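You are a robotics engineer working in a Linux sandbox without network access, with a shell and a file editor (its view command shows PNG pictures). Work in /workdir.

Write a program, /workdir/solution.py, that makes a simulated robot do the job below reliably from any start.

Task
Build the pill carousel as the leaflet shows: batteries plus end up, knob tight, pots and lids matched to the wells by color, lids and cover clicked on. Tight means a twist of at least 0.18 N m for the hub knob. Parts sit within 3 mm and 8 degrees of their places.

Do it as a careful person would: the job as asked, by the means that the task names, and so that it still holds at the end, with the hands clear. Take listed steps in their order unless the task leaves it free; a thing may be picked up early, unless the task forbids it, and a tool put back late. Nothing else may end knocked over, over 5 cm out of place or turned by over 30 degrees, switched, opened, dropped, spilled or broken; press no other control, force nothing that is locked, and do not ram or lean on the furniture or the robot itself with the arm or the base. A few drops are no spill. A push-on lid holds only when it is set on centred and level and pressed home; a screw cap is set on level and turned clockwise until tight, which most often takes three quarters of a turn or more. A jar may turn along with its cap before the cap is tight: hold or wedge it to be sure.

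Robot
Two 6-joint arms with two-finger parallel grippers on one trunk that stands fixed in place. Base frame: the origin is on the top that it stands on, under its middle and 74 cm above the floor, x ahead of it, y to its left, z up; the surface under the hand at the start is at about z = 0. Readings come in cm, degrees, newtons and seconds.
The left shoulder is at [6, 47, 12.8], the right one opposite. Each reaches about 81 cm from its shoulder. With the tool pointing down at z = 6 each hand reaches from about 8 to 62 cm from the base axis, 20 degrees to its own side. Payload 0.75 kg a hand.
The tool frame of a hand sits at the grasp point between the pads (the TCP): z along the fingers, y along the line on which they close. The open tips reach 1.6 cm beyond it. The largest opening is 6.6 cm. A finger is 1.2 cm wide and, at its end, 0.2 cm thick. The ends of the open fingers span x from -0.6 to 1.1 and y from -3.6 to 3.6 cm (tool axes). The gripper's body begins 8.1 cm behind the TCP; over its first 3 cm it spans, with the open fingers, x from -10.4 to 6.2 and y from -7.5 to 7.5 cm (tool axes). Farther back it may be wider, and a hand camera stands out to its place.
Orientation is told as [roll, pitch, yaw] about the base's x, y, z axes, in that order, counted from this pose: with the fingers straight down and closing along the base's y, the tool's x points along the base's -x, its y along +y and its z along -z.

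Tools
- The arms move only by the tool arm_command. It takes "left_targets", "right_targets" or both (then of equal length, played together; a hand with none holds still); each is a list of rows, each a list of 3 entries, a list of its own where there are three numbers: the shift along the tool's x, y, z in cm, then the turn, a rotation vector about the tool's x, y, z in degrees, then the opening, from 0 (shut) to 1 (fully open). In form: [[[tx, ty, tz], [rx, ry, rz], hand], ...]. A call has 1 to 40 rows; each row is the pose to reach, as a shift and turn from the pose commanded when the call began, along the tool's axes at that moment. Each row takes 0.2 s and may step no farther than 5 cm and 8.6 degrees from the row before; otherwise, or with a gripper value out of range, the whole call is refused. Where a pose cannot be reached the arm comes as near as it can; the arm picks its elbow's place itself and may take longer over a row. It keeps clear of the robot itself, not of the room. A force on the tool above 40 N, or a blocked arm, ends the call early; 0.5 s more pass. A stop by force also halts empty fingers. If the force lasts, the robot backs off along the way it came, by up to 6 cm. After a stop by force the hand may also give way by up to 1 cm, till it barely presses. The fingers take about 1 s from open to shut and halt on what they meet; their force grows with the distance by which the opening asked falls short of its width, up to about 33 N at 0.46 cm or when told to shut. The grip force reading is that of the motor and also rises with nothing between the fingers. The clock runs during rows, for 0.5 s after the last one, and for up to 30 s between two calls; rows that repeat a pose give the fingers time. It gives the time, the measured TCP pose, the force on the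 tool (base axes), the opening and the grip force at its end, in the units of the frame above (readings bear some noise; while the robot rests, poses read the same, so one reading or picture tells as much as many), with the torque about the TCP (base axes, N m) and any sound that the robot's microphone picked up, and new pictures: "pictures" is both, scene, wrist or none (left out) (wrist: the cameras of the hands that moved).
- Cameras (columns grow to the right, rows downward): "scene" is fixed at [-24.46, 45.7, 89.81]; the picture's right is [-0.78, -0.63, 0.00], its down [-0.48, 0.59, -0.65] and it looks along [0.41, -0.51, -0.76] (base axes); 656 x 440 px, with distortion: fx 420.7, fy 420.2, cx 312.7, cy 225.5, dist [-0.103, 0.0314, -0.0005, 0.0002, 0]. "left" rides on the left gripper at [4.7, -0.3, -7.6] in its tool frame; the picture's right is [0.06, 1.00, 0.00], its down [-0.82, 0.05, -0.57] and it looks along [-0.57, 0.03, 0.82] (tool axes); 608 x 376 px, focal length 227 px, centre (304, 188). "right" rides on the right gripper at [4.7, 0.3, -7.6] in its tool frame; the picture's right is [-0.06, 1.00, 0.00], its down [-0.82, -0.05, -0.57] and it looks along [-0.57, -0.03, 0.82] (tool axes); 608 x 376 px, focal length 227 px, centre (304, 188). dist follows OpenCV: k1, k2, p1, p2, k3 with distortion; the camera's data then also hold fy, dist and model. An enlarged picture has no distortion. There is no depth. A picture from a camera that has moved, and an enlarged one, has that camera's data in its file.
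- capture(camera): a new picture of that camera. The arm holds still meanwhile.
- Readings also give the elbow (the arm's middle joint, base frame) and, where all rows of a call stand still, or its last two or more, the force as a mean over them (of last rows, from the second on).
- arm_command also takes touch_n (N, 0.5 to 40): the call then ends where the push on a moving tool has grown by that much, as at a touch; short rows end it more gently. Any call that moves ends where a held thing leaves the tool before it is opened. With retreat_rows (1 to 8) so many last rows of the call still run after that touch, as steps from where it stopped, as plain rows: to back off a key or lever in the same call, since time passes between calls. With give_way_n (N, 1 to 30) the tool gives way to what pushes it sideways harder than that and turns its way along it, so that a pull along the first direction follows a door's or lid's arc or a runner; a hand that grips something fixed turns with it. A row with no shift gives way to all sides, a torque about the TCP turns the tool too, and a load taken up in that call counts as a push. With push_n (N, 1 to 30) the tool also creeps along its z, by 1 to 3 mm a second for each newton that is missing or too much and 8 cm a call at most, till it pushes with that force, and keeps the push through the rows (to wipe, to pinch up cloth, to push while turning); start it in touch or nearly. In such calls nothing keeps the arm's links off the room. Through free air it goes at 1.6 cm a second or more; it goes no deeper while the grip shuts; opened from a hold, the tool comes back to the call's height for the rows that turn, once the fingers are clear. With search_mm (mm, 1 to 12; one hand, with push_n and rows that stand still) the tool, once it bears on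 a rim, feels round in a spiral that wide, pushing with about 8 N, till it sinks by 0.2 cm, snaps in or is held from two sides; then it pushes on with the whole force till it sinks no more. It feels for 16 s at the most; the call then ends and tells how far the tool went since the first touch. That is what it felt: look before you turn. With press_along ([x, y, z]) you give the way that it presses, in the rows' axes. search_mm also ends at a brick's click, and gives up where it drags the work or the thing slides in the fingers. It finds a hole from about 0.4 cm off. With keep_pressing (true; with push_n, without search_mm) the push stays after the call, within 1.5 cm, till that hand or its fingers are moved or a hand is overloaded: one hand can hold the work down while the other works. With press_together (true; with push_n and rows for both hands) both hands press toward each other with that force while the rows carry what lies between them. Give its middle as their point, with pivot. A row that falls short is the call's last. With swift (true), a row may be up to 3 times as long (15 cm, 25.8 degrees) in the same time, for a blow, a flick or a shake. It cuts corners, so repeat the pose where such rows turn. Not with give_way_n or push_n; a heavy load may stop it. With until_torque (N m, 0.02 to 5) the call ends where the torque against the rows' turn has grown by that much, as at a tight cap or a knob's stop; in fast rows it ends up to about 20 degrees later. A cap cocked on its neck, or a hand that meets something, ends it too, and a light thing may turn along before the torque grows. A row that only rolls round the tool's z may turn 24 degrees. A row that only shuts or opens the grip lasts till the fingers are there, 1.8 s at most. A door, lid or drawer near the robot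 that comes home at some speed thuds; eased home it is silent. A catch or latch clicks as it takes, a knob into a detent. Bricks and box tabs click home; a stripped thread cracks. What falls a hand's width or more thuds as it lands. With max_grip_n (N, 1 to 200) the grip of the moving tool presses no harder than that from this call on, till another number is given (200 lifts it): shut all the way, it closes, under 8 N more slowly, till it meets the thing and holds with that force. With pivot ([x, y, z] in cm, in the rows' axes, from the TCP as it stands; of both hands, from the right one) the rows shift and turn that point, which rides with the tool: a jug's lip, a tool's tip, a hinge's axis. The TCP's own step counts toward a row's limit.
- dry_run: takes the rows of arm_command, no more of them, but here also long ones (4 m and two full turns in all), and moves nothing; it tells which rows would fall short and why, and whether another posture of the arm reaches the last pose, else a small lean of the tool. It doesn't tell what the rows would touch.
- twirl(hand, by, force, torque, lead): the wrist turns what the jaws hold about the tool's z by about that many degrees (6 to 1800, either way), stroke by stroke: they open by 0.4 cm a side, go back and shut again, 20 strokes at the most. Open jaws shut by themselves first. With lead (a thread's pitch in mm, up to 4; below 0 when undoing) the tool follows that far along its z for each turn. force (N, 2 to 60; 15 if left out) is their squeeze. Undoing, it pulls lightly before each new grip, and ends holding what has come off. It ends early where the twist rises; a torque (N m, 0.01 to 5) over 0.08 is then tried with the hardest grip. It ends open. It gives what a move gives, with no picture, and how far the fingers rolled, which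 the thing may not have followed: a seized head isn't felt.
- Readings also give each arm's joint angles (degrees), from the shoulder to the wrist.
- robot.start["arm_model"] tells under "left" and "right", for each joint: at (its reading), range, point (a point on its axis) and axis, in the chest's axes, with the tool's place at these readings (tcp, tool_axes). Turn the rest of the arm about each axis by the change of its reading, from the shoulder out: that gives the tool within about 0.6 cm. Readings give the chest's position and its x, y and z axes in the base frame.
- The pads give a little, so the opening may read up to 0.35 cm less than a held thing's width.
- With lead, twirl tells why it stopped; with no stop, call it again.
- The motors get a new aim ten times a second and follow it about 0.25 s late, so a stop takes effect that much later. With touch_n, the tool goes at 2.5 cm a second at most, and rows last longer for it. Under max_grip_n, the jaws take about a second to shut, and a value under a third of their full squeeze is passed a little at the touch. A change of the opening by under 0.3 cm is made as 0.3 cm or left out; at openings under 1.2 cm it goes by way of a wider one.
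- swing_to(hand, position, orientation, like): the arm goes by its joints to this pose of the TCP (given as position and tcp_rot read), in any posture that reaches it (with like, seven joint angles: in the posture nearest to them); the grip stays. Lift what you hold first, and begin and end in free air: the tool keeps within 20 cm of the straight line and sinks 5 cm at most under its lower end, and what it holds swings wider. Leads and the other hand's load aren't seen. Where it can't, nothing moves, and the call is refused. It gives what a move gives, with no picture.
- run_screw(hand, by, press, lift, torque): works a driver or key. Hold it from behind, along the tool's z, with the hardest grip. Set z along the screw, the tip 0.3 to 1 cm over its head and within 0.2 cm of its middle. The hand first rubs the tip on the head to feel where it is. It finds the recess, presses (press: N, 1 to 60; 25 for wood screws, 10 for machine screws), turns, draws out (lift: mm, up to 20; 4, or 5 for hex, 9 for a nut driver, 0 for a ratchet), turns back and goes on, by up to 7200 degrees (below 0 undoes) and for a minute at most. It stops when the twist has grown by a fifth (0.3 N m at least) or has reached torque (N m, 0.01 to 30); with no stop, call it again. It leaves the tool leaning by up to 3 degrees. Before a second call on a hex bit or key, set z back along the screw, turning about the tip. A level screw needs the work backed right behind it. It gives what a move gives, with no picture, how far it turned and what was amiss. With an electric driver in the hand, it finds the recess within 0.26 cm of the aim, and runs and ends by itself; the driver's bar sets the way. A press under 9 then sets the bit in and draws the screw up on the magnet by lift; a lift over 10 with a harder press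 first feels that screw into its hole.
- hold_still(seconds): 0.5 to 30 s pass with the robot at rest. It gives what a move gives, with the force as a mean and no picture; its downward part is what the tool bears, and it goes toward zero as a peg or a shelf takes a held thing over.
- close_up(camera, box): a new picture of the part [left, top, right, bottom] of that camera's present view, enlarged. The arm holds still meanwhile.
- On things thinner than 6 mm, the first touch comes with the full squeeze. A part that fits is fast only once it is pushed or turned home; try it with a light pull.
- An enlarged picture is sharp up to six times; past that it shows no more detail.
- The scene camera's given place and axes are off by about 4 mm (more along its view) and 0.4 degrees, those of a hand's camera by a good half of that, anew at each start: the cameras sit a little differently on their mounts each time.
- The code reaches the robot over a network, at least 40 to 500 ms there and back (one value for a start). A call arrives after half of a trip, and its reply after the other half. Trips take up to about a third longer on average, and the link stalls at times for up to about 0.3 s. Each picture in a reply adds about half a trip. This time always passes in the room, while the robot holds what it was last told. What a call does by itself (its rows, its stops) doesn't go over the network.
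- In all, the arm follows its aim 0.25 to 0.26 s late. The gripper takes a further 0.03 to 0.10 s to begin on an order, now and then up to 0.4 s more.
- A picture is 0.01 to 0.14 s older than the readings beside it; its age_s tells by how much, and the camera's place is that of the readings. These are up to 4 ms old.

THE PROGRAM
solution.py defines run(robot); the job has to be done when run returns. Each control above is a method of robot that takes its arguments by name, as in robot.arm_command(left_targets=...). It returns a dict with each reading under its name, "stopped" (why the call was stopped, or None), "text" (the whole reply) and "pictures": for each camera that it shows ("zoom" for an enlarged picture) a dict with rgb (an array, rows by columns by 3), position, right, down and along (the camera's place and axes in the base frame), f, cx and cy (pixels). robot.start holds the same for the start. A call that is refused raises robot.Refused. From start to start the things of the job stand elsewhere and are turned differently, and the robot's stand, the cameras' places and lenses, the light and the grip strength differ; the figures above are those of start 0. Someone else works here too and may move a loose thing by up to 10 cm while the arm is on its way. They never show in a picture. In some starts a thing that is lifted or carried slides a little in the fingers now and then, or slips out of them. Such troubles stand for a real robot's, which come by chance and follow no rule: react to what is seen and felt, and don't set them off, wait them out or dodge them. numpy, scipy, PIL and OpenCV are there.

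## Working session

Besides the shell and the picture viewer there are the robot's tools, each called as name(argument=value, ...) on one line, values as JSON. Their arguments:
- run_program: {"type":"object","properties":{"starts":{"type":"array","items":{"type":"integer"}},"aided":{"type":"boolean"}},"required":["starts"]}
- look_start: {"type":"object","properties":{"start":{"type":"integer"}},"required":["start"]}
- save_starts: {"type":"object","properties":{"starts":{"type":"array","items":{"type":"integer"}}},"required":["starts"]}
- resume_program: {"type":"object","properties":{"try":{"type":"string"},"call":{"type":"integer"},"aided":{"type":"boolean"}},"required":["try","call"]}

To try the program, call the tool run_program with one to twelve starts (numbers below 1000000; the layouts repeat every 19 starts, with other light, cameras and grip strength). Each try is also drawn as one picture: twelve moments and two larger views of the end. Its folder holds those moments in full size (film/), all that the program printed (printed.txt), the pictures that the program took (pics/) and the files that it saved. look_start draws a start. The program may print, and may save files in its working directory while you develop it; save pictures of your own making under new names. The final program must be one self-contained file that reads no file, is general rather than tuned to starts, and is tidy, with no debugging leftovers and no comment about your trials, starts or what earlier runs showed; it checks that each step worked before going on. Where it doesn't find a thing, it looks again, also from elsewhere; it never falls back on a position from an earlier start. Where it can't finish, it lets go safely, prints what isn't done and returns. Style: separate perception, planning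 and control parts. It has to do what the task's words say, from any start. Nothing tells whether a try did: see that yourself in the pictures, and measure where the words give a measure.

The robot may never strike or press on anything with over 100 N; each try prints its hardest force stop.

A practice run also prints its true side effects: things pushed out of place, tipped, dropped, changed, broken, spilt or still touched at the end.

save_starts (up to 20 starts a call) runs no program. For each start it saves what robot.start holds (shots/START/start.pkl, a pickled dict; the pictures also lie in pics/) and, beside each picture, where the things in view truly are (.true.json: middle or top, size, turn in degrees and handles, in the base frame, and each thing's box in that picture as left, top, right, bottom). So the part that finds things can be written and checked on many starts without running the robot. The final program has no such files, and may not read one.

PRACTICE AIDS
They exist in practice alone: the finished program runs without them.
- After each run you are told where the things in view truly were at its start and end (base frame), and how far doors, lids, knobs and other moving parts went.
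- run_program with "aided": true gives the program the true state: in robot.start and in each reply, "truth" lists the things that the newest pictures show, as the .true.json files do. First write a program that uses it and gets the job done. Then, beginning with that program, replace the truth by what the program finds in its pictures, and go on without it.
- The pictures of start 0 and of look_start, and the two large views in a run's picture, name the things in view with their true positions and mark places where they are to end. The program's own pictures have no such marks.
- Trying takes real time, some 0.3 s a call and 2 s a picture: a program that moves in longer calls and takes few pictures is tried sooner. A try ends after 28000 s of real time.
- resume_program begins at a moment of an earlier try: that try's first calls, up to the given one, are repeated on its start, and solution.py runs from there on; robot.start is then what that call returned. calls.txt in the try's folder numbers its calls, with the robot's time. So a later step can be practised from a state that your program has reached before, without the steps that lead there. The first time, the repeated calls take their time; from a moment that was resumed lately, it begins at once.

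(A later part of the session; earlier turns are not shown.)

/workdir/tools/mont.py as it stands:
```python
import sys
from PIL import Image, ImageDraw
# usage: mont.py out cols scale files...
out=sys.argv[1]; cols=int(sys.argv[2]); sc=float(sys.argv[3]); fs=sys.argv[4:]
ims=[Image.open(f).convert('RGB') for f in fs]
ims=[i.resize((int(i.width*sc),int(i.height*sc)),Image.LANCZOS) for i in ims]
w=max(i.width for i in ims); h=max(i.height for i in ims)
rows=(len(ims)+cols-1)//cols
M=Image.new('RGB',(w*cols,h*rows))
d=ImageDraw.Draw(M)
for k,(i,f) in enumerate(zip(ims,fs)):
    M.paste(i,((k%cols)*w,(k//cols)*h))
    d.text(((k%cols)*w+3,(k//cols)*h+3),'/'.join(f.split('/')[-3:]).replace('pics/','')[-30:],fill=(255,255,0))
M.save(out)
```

run_program(starts=[0,1,2,3,4,5,6,7,8,9])

```text
start 0: the program ran to its end; ended at 28 s after 27 calls; force stops 0; side effects: none; picture: runs/006_start0/film.png
truly, at the start (base frame, cm): carousel base middle [24.3, 0.3, 3.5], turned -89.0 degrees; battery middle [7.4, 32.0, 2.5], turned -8.0 degrees; battery middle [18.6, 44.8, 2.5], turned 54.0 degrees; pill pot middle [4.7, -12.6, 1.7], turned -177.0 degrees; pill pot middle [24.3, -51.5, 1.7], turned 61.0 degrees; pill pot middle [25.1, -35.3, 1.7], turned -51.0 degrees; pill pot middle [16.4, -35.0, 1.7], turned 18.0 degrees; pill pot middle [26.8, -29.0, 1.7], turned -95.0 degrees; pill pot middle [9.3, -21.4, 1.7], turned -71.0 degrees; pill pot middle [19.8, -17.4, 1.7], turned -73.0 degrees; brass bushing middle [6.8, -3.4, 1.9], turned 101.0 degrees; day wheel middle [32.5, 27.1, 1.8], turned -80.0 degrees; pill pot lid middle [35.2, -50.2, 0.6], turned -17.0 degrees; pill pot lid middle [47.2, -27.7, 0.6], turned -124.0 degrees; pill pot lid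 middle [30.8, -18.9, 0.6], turned -98.0 degrees; pill pot lid middle [33.9, -35.7, 0.6], turned -82.0 degrees
truly, at the end (base frame, cm): carousel base middle [24.3, 0.3, 3.5], turned -89.0 degrees; battery middle [7.4, 32.0, 2.5], turned -8.0 degrees; battery middle [18.6, 44.8, 2.5], turned 54.0 degrees; pill pot middle [4.7, -12.6, 1.7], turned -177.0 degrees; pill pot middle [24.3, -51.5, 1.7], turned 61.0 degrees; pill pot middle [25.1, -35.3, 1.7], turned -51.0 degrees; pill pot middle [16.4, -35.0, 1.7], turned 18.0 degrees; pill pot middle [26.8, -29.0, 1.7], turned -95.0 degrees; pill pot middle [9.3, -21.4, 1.7], turned -71.0 degrees; pill pot middle [19.8, -17.4, 1.7], turned -73.0 degrees; brass bushing middle [6.8, -3.4, 1.9], turned 101.0 degrees; day wheel middle [32.5, 27.1, 1.8], turned -80.0 degrees; pill pot lid middle [35.2, -50.2, 0.6], turned -17.0 degrees; pill pot lid middle [47.2, -27.7, 0.6], turned -124.0 degrees; pill pot lid middle [30.8, -18.9, 0.6], turned -98.0 degrees; pill pot lid middle [33.9, -35.7, 0.6], turned -82.0 degrees

start 1: the program ran to its end; ended at 30 s after 27 calls; force stops 0; side effects: none; picture: runs/006_start1/film.png
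truly, at the start (base frame, cm): carousel base middle [36.0, 10.3, 3.5], turned 3.0 degrees; battery middle [27.6, 29.9, 2.5], turned -125.0 degrees; battery middle [8.6, 14.0, 2.5], turned -106.0 degrees; pill pot middle [25.9, -8.3, 1.7], turned -116.0 degrees; pill pot middle [33.8, -49.1, 1.7], turned -66.0 degrees; pill pot middle [25.7, -33.3, 1.7], turned -75.0 degrees; pill pot middle [6.8, -22.0, 1.7], turned -132.0 degrees; pill pot middle [33.1, -21.7, 1.7], turned -82.0 degrees; pill pot middle [23.1, -20.0, 1.7], turned -118.0 degrees; pill pot middle [30.7, -15.7, 1.7], turned -80.0 degrees; brass bushing middle [17.1, 39.6, 1.9], turned -168.0 degrees; day wheel middle [41.3, 37.0, 1.8], turned -180.0 degrees; pill pot lid middle [32.4, -36.8, 0.6], turned -170.0 degrees; pill pot lid middle [57.8, -19.8, 0.6], turned -114.0 degrees; pill pot lid middle [39.7, -10.0, 0.6], turned -126.0 degrees; pill pot lid middle [41.3, -38.0, 0.6], turned -72.0 degrees
truly, at the end (base frame, cm): carousel base middle [36.0, 10.3, 3.5], turned 3.0 degrees; battery middle [27.6, 29.9, 2.5], turned -125.0 degrees; battery middle [8.6, 14.0, 2.5], turned -106.0 degrees; pill pot middle [25.9, -8.3, 1.7], turned -116.0 degrees; pill pot middle [33.8, -49.1, 1.7], turned -66.0 degrees; pill pot middle [25.7, -33.3, 1.7], turned -75.0 degrees; pill pot middle [6.8, -22.0, 1.7], turned -132.0 degrees; pill pot middle [33.1, -21.7, 1.7], turned -82.0 degrees; pill pot middle [23.1, -20.0, 1.7], turned -118.0 degrees; pill pot middle [30.7, -15.7, 1.7], turned -80.0 degrees; brass bushing middle [17.1, 39.6, 1.9], turned -168.0 degrees; day wheel middle [41.3, 37.0, 1.8], turned -180.0 degrees; pill pot lid middle [32.4, -36.8, 0.6], turned -170.0 degrees; pill pot lid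 middle [57.8, -19.8, 0.6], turned -114.0 degrees; pill pot lid middle [39.7, -10.0, 0.6], turned -126.0 degrees; pill pot lid middle [41.3, -38.0, 0.6], turned -72.0 degrees

start 2: the program ran to its end; ended at 35 s after 27 calls; force stops 0; side effects: none; picture: runs/006_start2/film.png
truly, at the start (base frame, cm): carousel base middle [25.9, 4.0, 3.5], turned -15.0 degrees; battery middle [37.3, 50.1, 2.5], turned -100.0 degrees; battery middle [8.7, 27.2, 2.5], turned 142.0 degrees; pill pot middle [12.7, -17.8, 1.7], turned 50.0 degrees; pill pot middle [12.4, -34.3, 1.7], turned 123.0 degrees; pill pot middle [31.2, -29.3, 1.7], turned -61.0 degrees; pill pot middle [23.6, -35.9, 1.7], turned 128.0 degrees; pill pot middle [31.2, -22.7, 1.7], turned -95.0 degrees; pill pot middle [21.8, -24.8, 1.7], turned -170.0 degrees; pill pot middle [30.5, -15.6, 1.7], turned 26.0 degrees; brass bushing middle [57.1, 39.8, 1.9], turned -12.0 degrees; day wheel middle [40.9, 33.2, 1.8], turned -74.0 degrees; pill pot lid middle [36.9, -41.2, 0.6], turned 180.0 degrees; pill pot lid middle [45.9, -19.0, 0.6], turned -108.0 degrees; pill pot lid middle [38.5, -15.0, 0.6], turned -96.0 degrees; pill pot lid middle [41.4, -30.4, 0.6], turned 156.0 degrees
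truly, at the end (base frame, cm): carousel base middle [25.9, 4.0, 3.5], turned -15.0 degrees; battery middle [37.3, 50.1, 2.5], turned -100.0 degrees; pill pot middle [12.7, -17.8, 1.7], turned 50.0 degrees; pill pot middle [12.4, -34.3, 1.7], turned 123.0 degrees; pill pot middle [31.2, -29.3, 1.7], turned -61.0 degrees; pill pot middle [23.6, -35.9, 1.7], turned 128.0 degrees; pill pot middle [31.2, -22.7, 1.7], turned -95.0 degrees; pill pot middle [21.8, -24.8, 1.7], turned -170.0 degrees; pill pot middle [30.5, -15.6, 1.7], turned 26.0 degrees; day wheel middle [40.9, 33.2, 1.8], turned -74.0 degrees; pill pot lid middle [36.9, -41.2, 0.6], turned 180.0 degrees; pill pot lid middle [45.9, -19.0, 0.6], turned -108.0 degrees; pill pot lid middle [38.5, -15.0, 0.6], turned -96.0 degrees; pill pot lid middle [41.4, -30.4, 0.6], turned 156.0 degrees; pill pot lid middle [48.4, -2.9, 0.6], turned -23.0 degrees; pill pot lid middle [57.3, -31.9, 0.6], turned -154.0 degrees

start 3: the program ran to its end; ended at 37 s after 27 calls; force stops 0; side effects: none; picture: runs/006_start3/film.png
truly, at the start (base frame, cm): carousel base middle [35.6, 5.4, 3.5], turned -91.0 degrees; battery middle [19.2, 13.0, 2.5], turned 78.0 degrees; battery middle [21.8, 22.9, 2.5], turned -3.0 degrees; pill pot middle [10.3, -2.4, 1.7], turned -177.0 degrees; pill pot middle [28.9, -42.4, 1.7], turned 83.0 degrees; pill pot middle [23.6, -24.1, 1.7], turned -61.0 degrees; pill pot middle [10.9, -29.6, 1.7], turned 66.0 degrees; pill pot middle [30.3, -21.7, 1.7], turned -63.0 degrees; pill pot middle [21.5, -12.7, 1.7], turned -45.0 degrees; pill pot middle [28.6, -14.2, 1.7], turned 52.0 degrees; brass bushing middle [44.0, 50.3, 1.9], turned 170.0 degrees; day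 wheel middle [41.0, 33.5, 1.8], turned -65.0 degrees; pill pot lid middle [44.6, -43.2, 0.6], turned 154.0 degrees; pill pot lid middle [51.4, -23.5, 0.6], turned 93.0 degrees; pill pot lid middle [36.6, -13.1, 0.6], turned -110.0 degrees; pill pot lid middle [35.6, -31.0, 0.6], turned -61.0 degrees
truly, at the end (base frame, cm): carousel base middle [35.6, 5.4, 3.5], turned -91.0 degrees; battery middle [19.2, 13.0, 2.5], turned 78.0 degrees; battery middle [21.8, 22.9, 2.5], turned -3.0 degrees; pill pot middle [10.3, -2.4, 1.7], turned -177.0 degrees; pill pot middle [28.9, -42.4, 1.7], turned 83.0 degrees; pill pot middle [23.6, -24.1, 1.7], turned -61.0 degrees; pill pot middle [10.9, -29.6, 1.7], turned 66.0 degrees; pill pot middle [30.3, -21.7, 1.7], turned -63.0 degrees; pill pot middle [21.5, -12.7, 1.7], turned -45.0 degrees; pill pot middle [28.6, -14.2, 1.7], turned 52.0 degrees; brass bushing middle [44.0, 50.3, 1.9], turned 170.0 degrees; day wheel middle [41.0, 33.5, 1.8], turned -65.0 degrees; pill pot lid middle [44.6, -43.2, 0.6], turned 154.0 degrees; pill pot lid middle [51.4, -23.5, 0.6], turned 93.0 degrees; pill pot lid middle [36.6, -13.1, 0.6], turned -110.0 degrees; pill pot lid middle [35.6, -31.0, 0.6], turned -61.0 degrees

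start 4: the program ran to its end; ended at 34 s after 27 calls; force stops 0; side effects: none; picture: runs/006_start4/film.png
truly, at the start (base frame, cm): carousel base middle [24.4, 3.1, 3.5], turned -90.0 degrees; battery middle [22.9, 34.0, 2.5], turned -10.0 degrees; battery middle [35.6, 61.5, 2.5], turned -65.0 degrees; pill pot middle [16.7, -16.0, 1.7], turned 78.0 degrees; pill pot middle [6.0, -30.0, 1.7], turned 127.0 degrees; pill pot middle [29.3, -33.5, 1.7], turned 33.0 degrees; pill pot middle [12.1, -23.6, 1.7], turned 174.0 degrees; pill pot middle [26.4, -24.7, 1.7], turned 167.0 degrees; pill pot middle [19.2, -23.1, 1.7], turned 147.0 degrees; pill pot middle [31.0, -15.1, 1.7], turned -75.0 degrees; brass bushing middle [24.1, 40.5, 1.9], turned 17.0 degrees; day wheel middle [39.2, 33.7, 1.8], turned -76.0 degrees; pill pot lid middle [32.1, -45.8, 0.6], turned 95.0 degrees; pill pot lid middle [48.3, -21.6, 0.6], turned 115.0 degrees; pill pot lid middle [39.9, -15.0, 0.6], turned -98.0 degrees; pill pot lid middle [38.8, -33.7, 0.6], turned -58.0 degrees
truly, at the end (base frame, cm): carousel base middle [24.4, 3.1, 3.5], turned -90.0 degrees; battery middle [22.9, 34.0, 2.5], turned -10.0 degrees; battery middle [35.6, 61.5, 2.5], turned -65.0 degrees; pill pot middle [16.7, -16.0, 1.7], turned 78.0 degrees; pill pot middle [6.0, -30.0, 1.7], turned 127.0 degrees; pill pot middle [29.3, -33.5, 1.7], turned 33.0 degrees; pill pot middle [12.1, -23.6, 1.7], turned 174.0 degrees; pill pot middle [26.4, -24.7, 1.7], turned 167.0 degrees; pill pot middle [19.2, -23.1, 1.7], turned 147.0 degrees; pill pot middle [31.0, -15.1, 1.7], turned -75.0 degrees; brass bushing middle [24.1, 40.5, 1.9], turned 17.0 degrees; day wheel middle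 [39.2, 33.7, 1.8], turned -76.0 degrees; pill pot lid middle [32.1, -45.8, 0.6], turned 95.0 degrees; pill pot lid middle [48.3, -21.6, 0.6], turned 115.0 degrees; pill pot lid middle [39.9, -15.0, 0.6], turned -98.0 degrees; pill pot lid middle [38.8, -33.7, 0.6], turned -58.0 degrees

start 5: the program ran to its end; ended at 31 s after 27 calls; force stops 0; side effects: none; picture: runs/006_start5/film.png
truly, at the start (base frame, cm): carousel base middle [37.6, -5.8, 3.5], turned 87.0 degrees; battery middle [24.1, 43.3, 2.5], turned 3.0 degrees; battery middle [17.9, 35.4, 2.5], turned -162.0 degrees; pill pot middle [25.1, -26.7, 1.7], turned 163.0 degrees; pill pot middle [28.1, -47.8, 1.7], turned -58.0 degrees; pill pot middle [31.6, -39.6, 1.7], turned -86.0 degrees; pill pot middle [22.8, -38.4, 1.7], turned 3.0 degrees; pill pot middle [31.2, -32.0, 1.7], turned -83.0 degrees; pill pot middle [6.0, -18.7, 1.7], turned -108.0 degrees; pill pot middle [31.0, -26.0, 1.7], turned -90.0 degrees; brass bushing middle [21.1, -16.6, 1.9], turned 76.0 degrees; day wheel middle [39.1, 25.6, 1.8], turned -61.0 degrees; pill pot lid middle [36.9, -50.4, 0.6], turned 46.0 degrees; pill pot lid middle [53.5, -31.2, 0.6], turned -113.0 degrees; pill pot lid middle [36.8, -23.7, 0.6], turned 92.0 degrees; pill pot lid middle [38.0, -41.9, 0.6], turned -92.0 degrees
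truly, at the end (base frame, cm): carousel base middle [37.6, -5.8, 3.5], turned 87.0 degrees; battery middle [24.1, 43.3, 2.5], turned 3.0 degrees; battery middle [17.9, 35.4, 2.5], turned -162.0 degrees; pill pot middle [25.1, -26.7, 1.7], turned 163.0 degrees; pill pot middle [28.1, -47.8, 1.7], turned -58.0 degrees; pill pot middle [31.6, -39.6, 1.7], turned -86.0 degrees; pill pot middle [22.8, -38.4, 1.7], turned 3.0 degrees; pill pot middle [31.2, -32.0, 1.7], turned -83.0 degrees; pill pot middle [6.0, -18.7, 1.7], turned -108.0 degrees; pill pot middle [31.0, -26.0, 1.7], turned -90.0 degrees; brass bushing middle [21.1, -16.6, 1.9], turned 76.0 degrees; day wheel middle [39.1, 25.6, 1.8], turned -61.0 degrees; pill pot lid middle [36.9, -50.4, 0.6], turned 46.0 degrees; pill pot lid middle [53.5, -31.2, 0.6], turned -113.0 degrees; pill pot lid middle [36.8, -23.7, 0.6], turned 92.0 degrees; pill pot lid middle [38.0, -41.9, 0.6], turned -92.0 degrees

start 6: the program ran to its end; ended at 27 s after 27 calls; force stops 0; side effects: none; picture: runs/006_start6/film.png
truly, at the start (base frame, cm): carousel base middle [32.3, 5.4, 3.5], turned -90.0 degrees; battery middle [32.0, 56.2, 2.5], turned 170.0 degrees; battery middle [25.4, 49.7, 2.5], turned -120.0 degrees; pill pot middle [19.6, -12.9, 1.7], turned -61.0 degrees; pill pot middle [21.7, -43.3, 1.7], turned 146.0 degrees; pill pot middle [30.8, -29.8, 1.7], turned 144.0 degrees; pill pot middle [23.5, -29.7, 1.7], turned 34.0 degrees; pill pot middle [30.4, -22.5, 1.7], turned -85.0 degrees; pill pot middle [19.0, -19.6, 1.7], turned -70.0 degrees; pill pot middle [29.2, -13.2, 1.7], turned -46.0 degrees; brass bushing middle [19.9, 40.2, 1.9], turned 21.0 degrees; day wheel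 middle [39.7, 33.2, 1.8], turned -73.0 degrees; pill pot lid middle [46.7, -39.4, 0.6], turned 160.0 degrees; pill pot lid middle [49.7, -20.9, 0.6], turned -137.0 degrees; pill pot lid middle [36.0, -12.7, 0.6], turned -178.0 degrees; pill pot lid middle [37.5, -29.7, 0.6], turned -99.0 degrees
truly, at the end (base frame, cm): carousel base middle [32.3, 5.4, 3.5], turned -90.0 degrees; battery middle [32.0, 56.2, 2.5], turned 170.0 degrees; battery middle [25.4, 49.7, 2.5], turned -120.0 degrees; pill pot middle [19.6, -12.9, 1.7], turned -61.0 degrees; pill pot middle [21.7, -43.3, 1.7], turned 146.0 degrees; pill pot middle [30.8, -29.8, 1.7], turned 144.0 degrees; pill pot middle [23.5, -29.7, 1.7], turned 34.0 degrees; pill pot middle [30.4, -22.5, 1.7], turned -85.0 degrees; pill pot middle [19.0, -19.6, 1.7], turned -70.0 degrees; pill pot middle [29.2, -13.2, 1.7], turned -46.0 degrees; brass bushing middle [19.9, 40.2, 1.9], turned 21.0 degrees; day wheel middle [39.7, 33.2, 1.8], turned -73.0 degrees; pill pot lid middle [46.7, -39.4, 0.6], turned 160.0 degrees; pill pot lid middle [49.7, -20.9, 0.6], turned -137.0 degrees; pill pot lid middle [36.0, -12.7, 0.6], turned -178.0 degrees; pill pot lid middle [37.5, -29.7, 0.6], turned -99.0 degrees

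start 7: the program ran to its end; ended at 27 s after 27 calls; force stops 0; side effects: none; picture: runs/006_start7/film.png
truly, at the start (base frame, cm): carousel base middle [37.3, -4.5, 3.5], turned 0.0 degrees; battery middle [19.0, 19.3, 2.5], turned -99.0 degrees; battery middle [24.0, 33.4, 2.5], turned 130.0 degrees; pill pot middle [18.6, -15.4, 1.7], turned 45.0 degrees; pill pot middle [18.9, -55.3, 1.7], turned 101.0 degrees; pill pot middle [30.2, -42.0, 1.7], turned -94.0 degrees; pill pot middle [10.1, -32.4, 1.7], turned 167.0 degrees; pill pot middle [31.7, -28.7, 1.7], turned -84.0 degrees; pill pot middle [22.5, -33.4, 1.7], turned 59.0 degrees; pill pot middle [24.8, -22.5, 1.7], turned 146.0 degrees; brass bushing middle [31.5, 45.8, 1.9], turned 5.0 degrees; day wheel middle [41.0, 23.5, 1.8], turned -65.0 degrees; pill pot lid middle [42.1, -54.0, 0.6], turned -100.0 degrees; pill pot lid middle [48.0, -33.3, 0.6], turned -104.0 degrees; pill pot lid middle [42.6, -22.2, 0.6], turned -89.0 degrees; pill pot lid middle [39.0, -42.8, 0.6], turned -94.0 degrees
truly, at the end (base frame, cm): carousel base middle [37.3, -4.5, 3.5], turned 0.0 degrees; battery middle [19.0, 19.3, 2.5], turned -99.0 degrees; battery middle [24.0, 33.4, 2.5], turned 130.0 degrees; pill pot middle [18.6, -15.4, 1.7], turned 45.0 degrees; pill pot middle [18.9, -55.3, 1.7], turned 101.0 degrees; pill pot middle [30.2, -42.0, 1.7], turned -94.0 degrees; pill pot middle [10.1, -32.4, 1.7], turned 167.0 degrees; pill pot middle [31.7, -28.7, 1.7], turned -84.0 degrees; pill pot middle [22.5, -33.4, 1.7], turned 59.0 degrees; pill pot middle [24.8, -22.5, 1.7], turned 146.0 degrees; brass bushing middle [31.5, 45.8, 1.9], turned 5.0 degrees; day wheel middle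 [41.0, 23.5, 1.8], turned -65.0 degrees; pill pot lid middle [42.1, -54.0, 0.6], turned -100.0 degrees; pill pot lid middle [48.0, -33.3, 0.6], turned -104.0 degrees; pill pot lid middle [42.6, -22.2, 0.6], turned -89.0 degrees; pill pot lid middle [39.0, -42.8, 0.6], turned -94.0 degrees

start 8: the program ran to its end; ended at 25 s after 27 calls; force stops 0; side effects: none; picture: runs/006_start8/film.png
truly, at the start (base frame, cm): carousel base middle [32.5, -14.1, 3.5], turned -90.0 degrees; battery middle [30.5, 38.4, 2.5], turned 121.0 degrees; battery middle [13.0, 31.0, 2.5], turned 100.0 degrees; pill pot middle [9.0, -21.4, 1.7], turned -177.0 degrees; pill pot middle [18.6, -54.8, 1.7], turned -15.0 degrees; pill pot middle [29.8, -52.4, 1.7], turned -113.0 degrees; pill pot middle [12.2, -34.1, 1.7], turned -179.0 degrees; pill pot middle [23.4, -45.0, 1.7], turned -114.0 degrees; pill pot middle [22.6, -36.0, 1.7], turned -88.0 degrees; pill pot middle [30.8, -32.7, 1.7], turned -167.0 degrees; brass bushing middle [22.8, 5.5, 1.9], turned -119.0 degrees; day wheel middle [39.6, 14.9, 1.8], turned -62.0 degrees; pill pot lid middle [47.8, -58.2, 0.6], turned -95.0 degrees; pill pot lid middle [47.7, -41.1, 0.6], turned -105.0 degrees; pill pot lid middle [38.0, -32.5, 0.6], turned -102.0 degrees; pill pot lid middle [38.6, -49.9, 0.6], turned -81.0 degrees
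truly, at the end (base frame, cm): carousel base middle [32.5, -14.1, 3.5], turned -90.0 degrees; battery middle [30.5, 38.4, 2.5], turned 121.0 degrees; battery middle [13.0, 31.0, 2.5], turned 100.0 degrees; pill pot middle [9.0, -21.4, 1.7], turned -177.0 degrees; pill pot middle [18.6, -54.8, 1.7], turned -15.0 degrees; pill pot middle [29.8, -52.4, 1.7], turned -113.0 degrees; pill pot middle [12.2, -34.1, 1.7], turned -179.0 degrees; pill pot middle [23.4, -45.0, 1.7], turned -114.0 degrees; pill pot middle [22.6, -36.0, 1.7], turned -88.0 degrees; pill pot middle [30.8, -32.7, 1.7], turned -167.0 degrees; brass bushing middle [22.8, 5.5, 1.9], turned -119.0 degrees; day wheel middle [39.6, 14.9, 1.8], turned -62.0 degrees; pill pot lid middle [47.8, -58.2, 0.6], turned -95.0 degrees; pill pot lid middle [47.7, -41.1, 0.6], turned -105.0 degrees; pill pot lid middle [38.0, -32.5, 0.6], turned -102.0 degrees; pill pot lid middle [38.6, -49.9, 0.6], turned -81.0 degrees

start 9: the program ran to its end; ended at 26 s after 27 calls; force stops 0; side effects: none; picture: runs/006_start9/film.png
truly, at the start (base frame, cm): carousel base middle [32.5, 5.9, 3.5], turned -90.0 degrees; battery middle [22.5, 34.2, 2.5], turned 6.0 degrees; battery middle [7.8, 33.6, 2.5], turned 84.0 degrees; pill pot middle [14.5, -13.5, 1.7], turned -111.0 degrees; pill pot middle [19.3, -40.2, 1.7], turned -44.0 degrees; pill pot middle [31.5, -29.2, 1.7], turned 170.0 degrees; pill pot middle [14.3, -26.2, 1.7], turned -111.0 degrees; pill pot middle [20.8, -13.8, 1.7], turned -70.0 degrees; pill pot middle [28.3, -21.6, 1.7], turned -85.0 degrees; pill pot middle [31.3, -12.0, 1.7], turned -112.0 degrees; brass bushing middle [36.5, 52.4, 1.9], turned -1.0 degrees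; day wheel middle [40.3, 34.2, 1.8], turned -79.0 degrees; pill pot lid middle [33.5, -45.3, 0.6], turned 161.0 degrees; pill pot lid middle [45.6, -26.0, 0.6], turned -89.0 degrees; pill pot lid middle [46.4, -12.7, 0.6], turned 47.0 degrees; pill pot lid middle [39.0, -33.4, 0.6], turned -73.0 degrees
truly, at the end (base frame, cm): carousel base middle [32.5, 5.9, 3.5], turned -90.0 degrees; battery middle [22.5, 34.2, 2.5], turned 6.0 degrees; battery middle [7.8, 33.6, 2.5], turned 84.0 degrees; pill pot middle [14.5, -13.5, 1.7], turned -111.0 degrees; pill pot middle [19.3, -40.2, 1.7], turned -44.0 degrees; pill pot middle [31.5, -29.2, 1.7], turned 170.0 degrees; pill pot middle [14.3, -26.2, 1.7], turned -111.0 degrees; pill pot middle [20.8, -13.8, 1.7], turned -70.0 degrees; pill pot middle [28.3, -21.6, 1.7], turned -85.0 degrees; pill pot middle [31.3, -12.0, 1.7], turned -112.0 degrees; brass bushing middle [36.5, 52.4, 1.9], turned -1.0 degrees; day wheel middle [40.3, 34.2, 1.8], turned -79.0 degrees; pill pot lid middle [33.5, -45.3, 0.6], turned 161.0 degrees; pill pot lid middle [45.6, -26.0, 0.6], turned -89.0 degrees; pill pot lid middle [46.4, -12.7, 0.6], turned 47.0 degrees; pill pot lid middle [39.0, -33.4, 0.6], turned -73.0 degrees
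```

```bash
cd /workdir; tail -n1 runs/006_start*/notes.txt | grep END; cat runs/006_start9/notes.txt; python tools/mont.py view/b.png 4 0.7 runs/006_start9/pics/00[1-9]_*.png runs/006_start9/pics/01*.png
```

```text
[27 p15 27s] END cpu 1.26
[27 p15 30s] END cpu 1.29
[27 p15 38s] END cpu 1.60
[27 p15 30s] END cpu 1.39
[27 p15 28s] END cpu 1.35
[27 p15 29s] END cpu 1.65
[27 p15 30s] END cpu 1.41
[27 p15 30s] END cpu 1.32
[27 p15 30s] END cpu 1.47
[27 p15 27s] END cpu 1.38
[1 p0 1s] left [np.float64(26.69), np.float64(3.35), 27] [26.84  3.18 26.06] [-0.1   1.11  0.    0.07  0.14 -0.28]
[2 p0 2s] right [np.float64(28.34), np.float64(-30.93), 27] [ 28.3  -30.71  27.02] [ 0.43  0.28 -0.29 -0.02  0.16  0.33]
[3 p0 4s] left [27, 56, 27] [26.56 55.82 26.48] [-1.48 -0.05  1.9   1.6  -0.79 -1.16]
[4 p0 7s] right [27, -56, 27] [ 26.57 -55.83  26.54] [-0.38 -0.48  1.17  0.86 -0.2  -0.26]
[14 p9 15s] left [36, 56, 24] [36.03 55.76 24.22] [-1.09 -0.03  1.45  1.68 -0.23 -0.67]
[16 p10 17s] left [20, 28, 24] [20.51 28.14 24.85] [-1.12 -0.58  0.29  0.29 -0.03 -1.06]
[18 p11 19s] left [36, 20, 24] [35.43 19.47 23.8 ] [-0.11 -0.4   0.39  0.48  0.15 -0.38]
[20 p12 21s] left [27, 50, 27] [27.1  50.08 26.38] [-1.21 -0.28  1.5   1.48 -0.94 -0.84]
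[21 p12 22s] right [36, -56, 24] [ 35.83 -56.06  23.97] [-0.42 -0.6   1.31  0.59  0.01  0.24]
[23 p13 24s] right [20, -28, 24] [ 20.27 -27.93  24.39] [-0.03 -0.54  0.53 -0.37  0.15  0.18]
[25 p14 26s] right [36, -20, 24] [ 35.72 -19.49  23.72] [ 0.72 -0.03  0.39 -0.27  0.17  0.13]
[27 p15 27s] right [27, -50, 27] [ 27.06 -50.12  26.83] [-0.67 -0.16  0.82  0.9  -0.46 -0.48]
[27 p15 27s] END cpu 1.38
```

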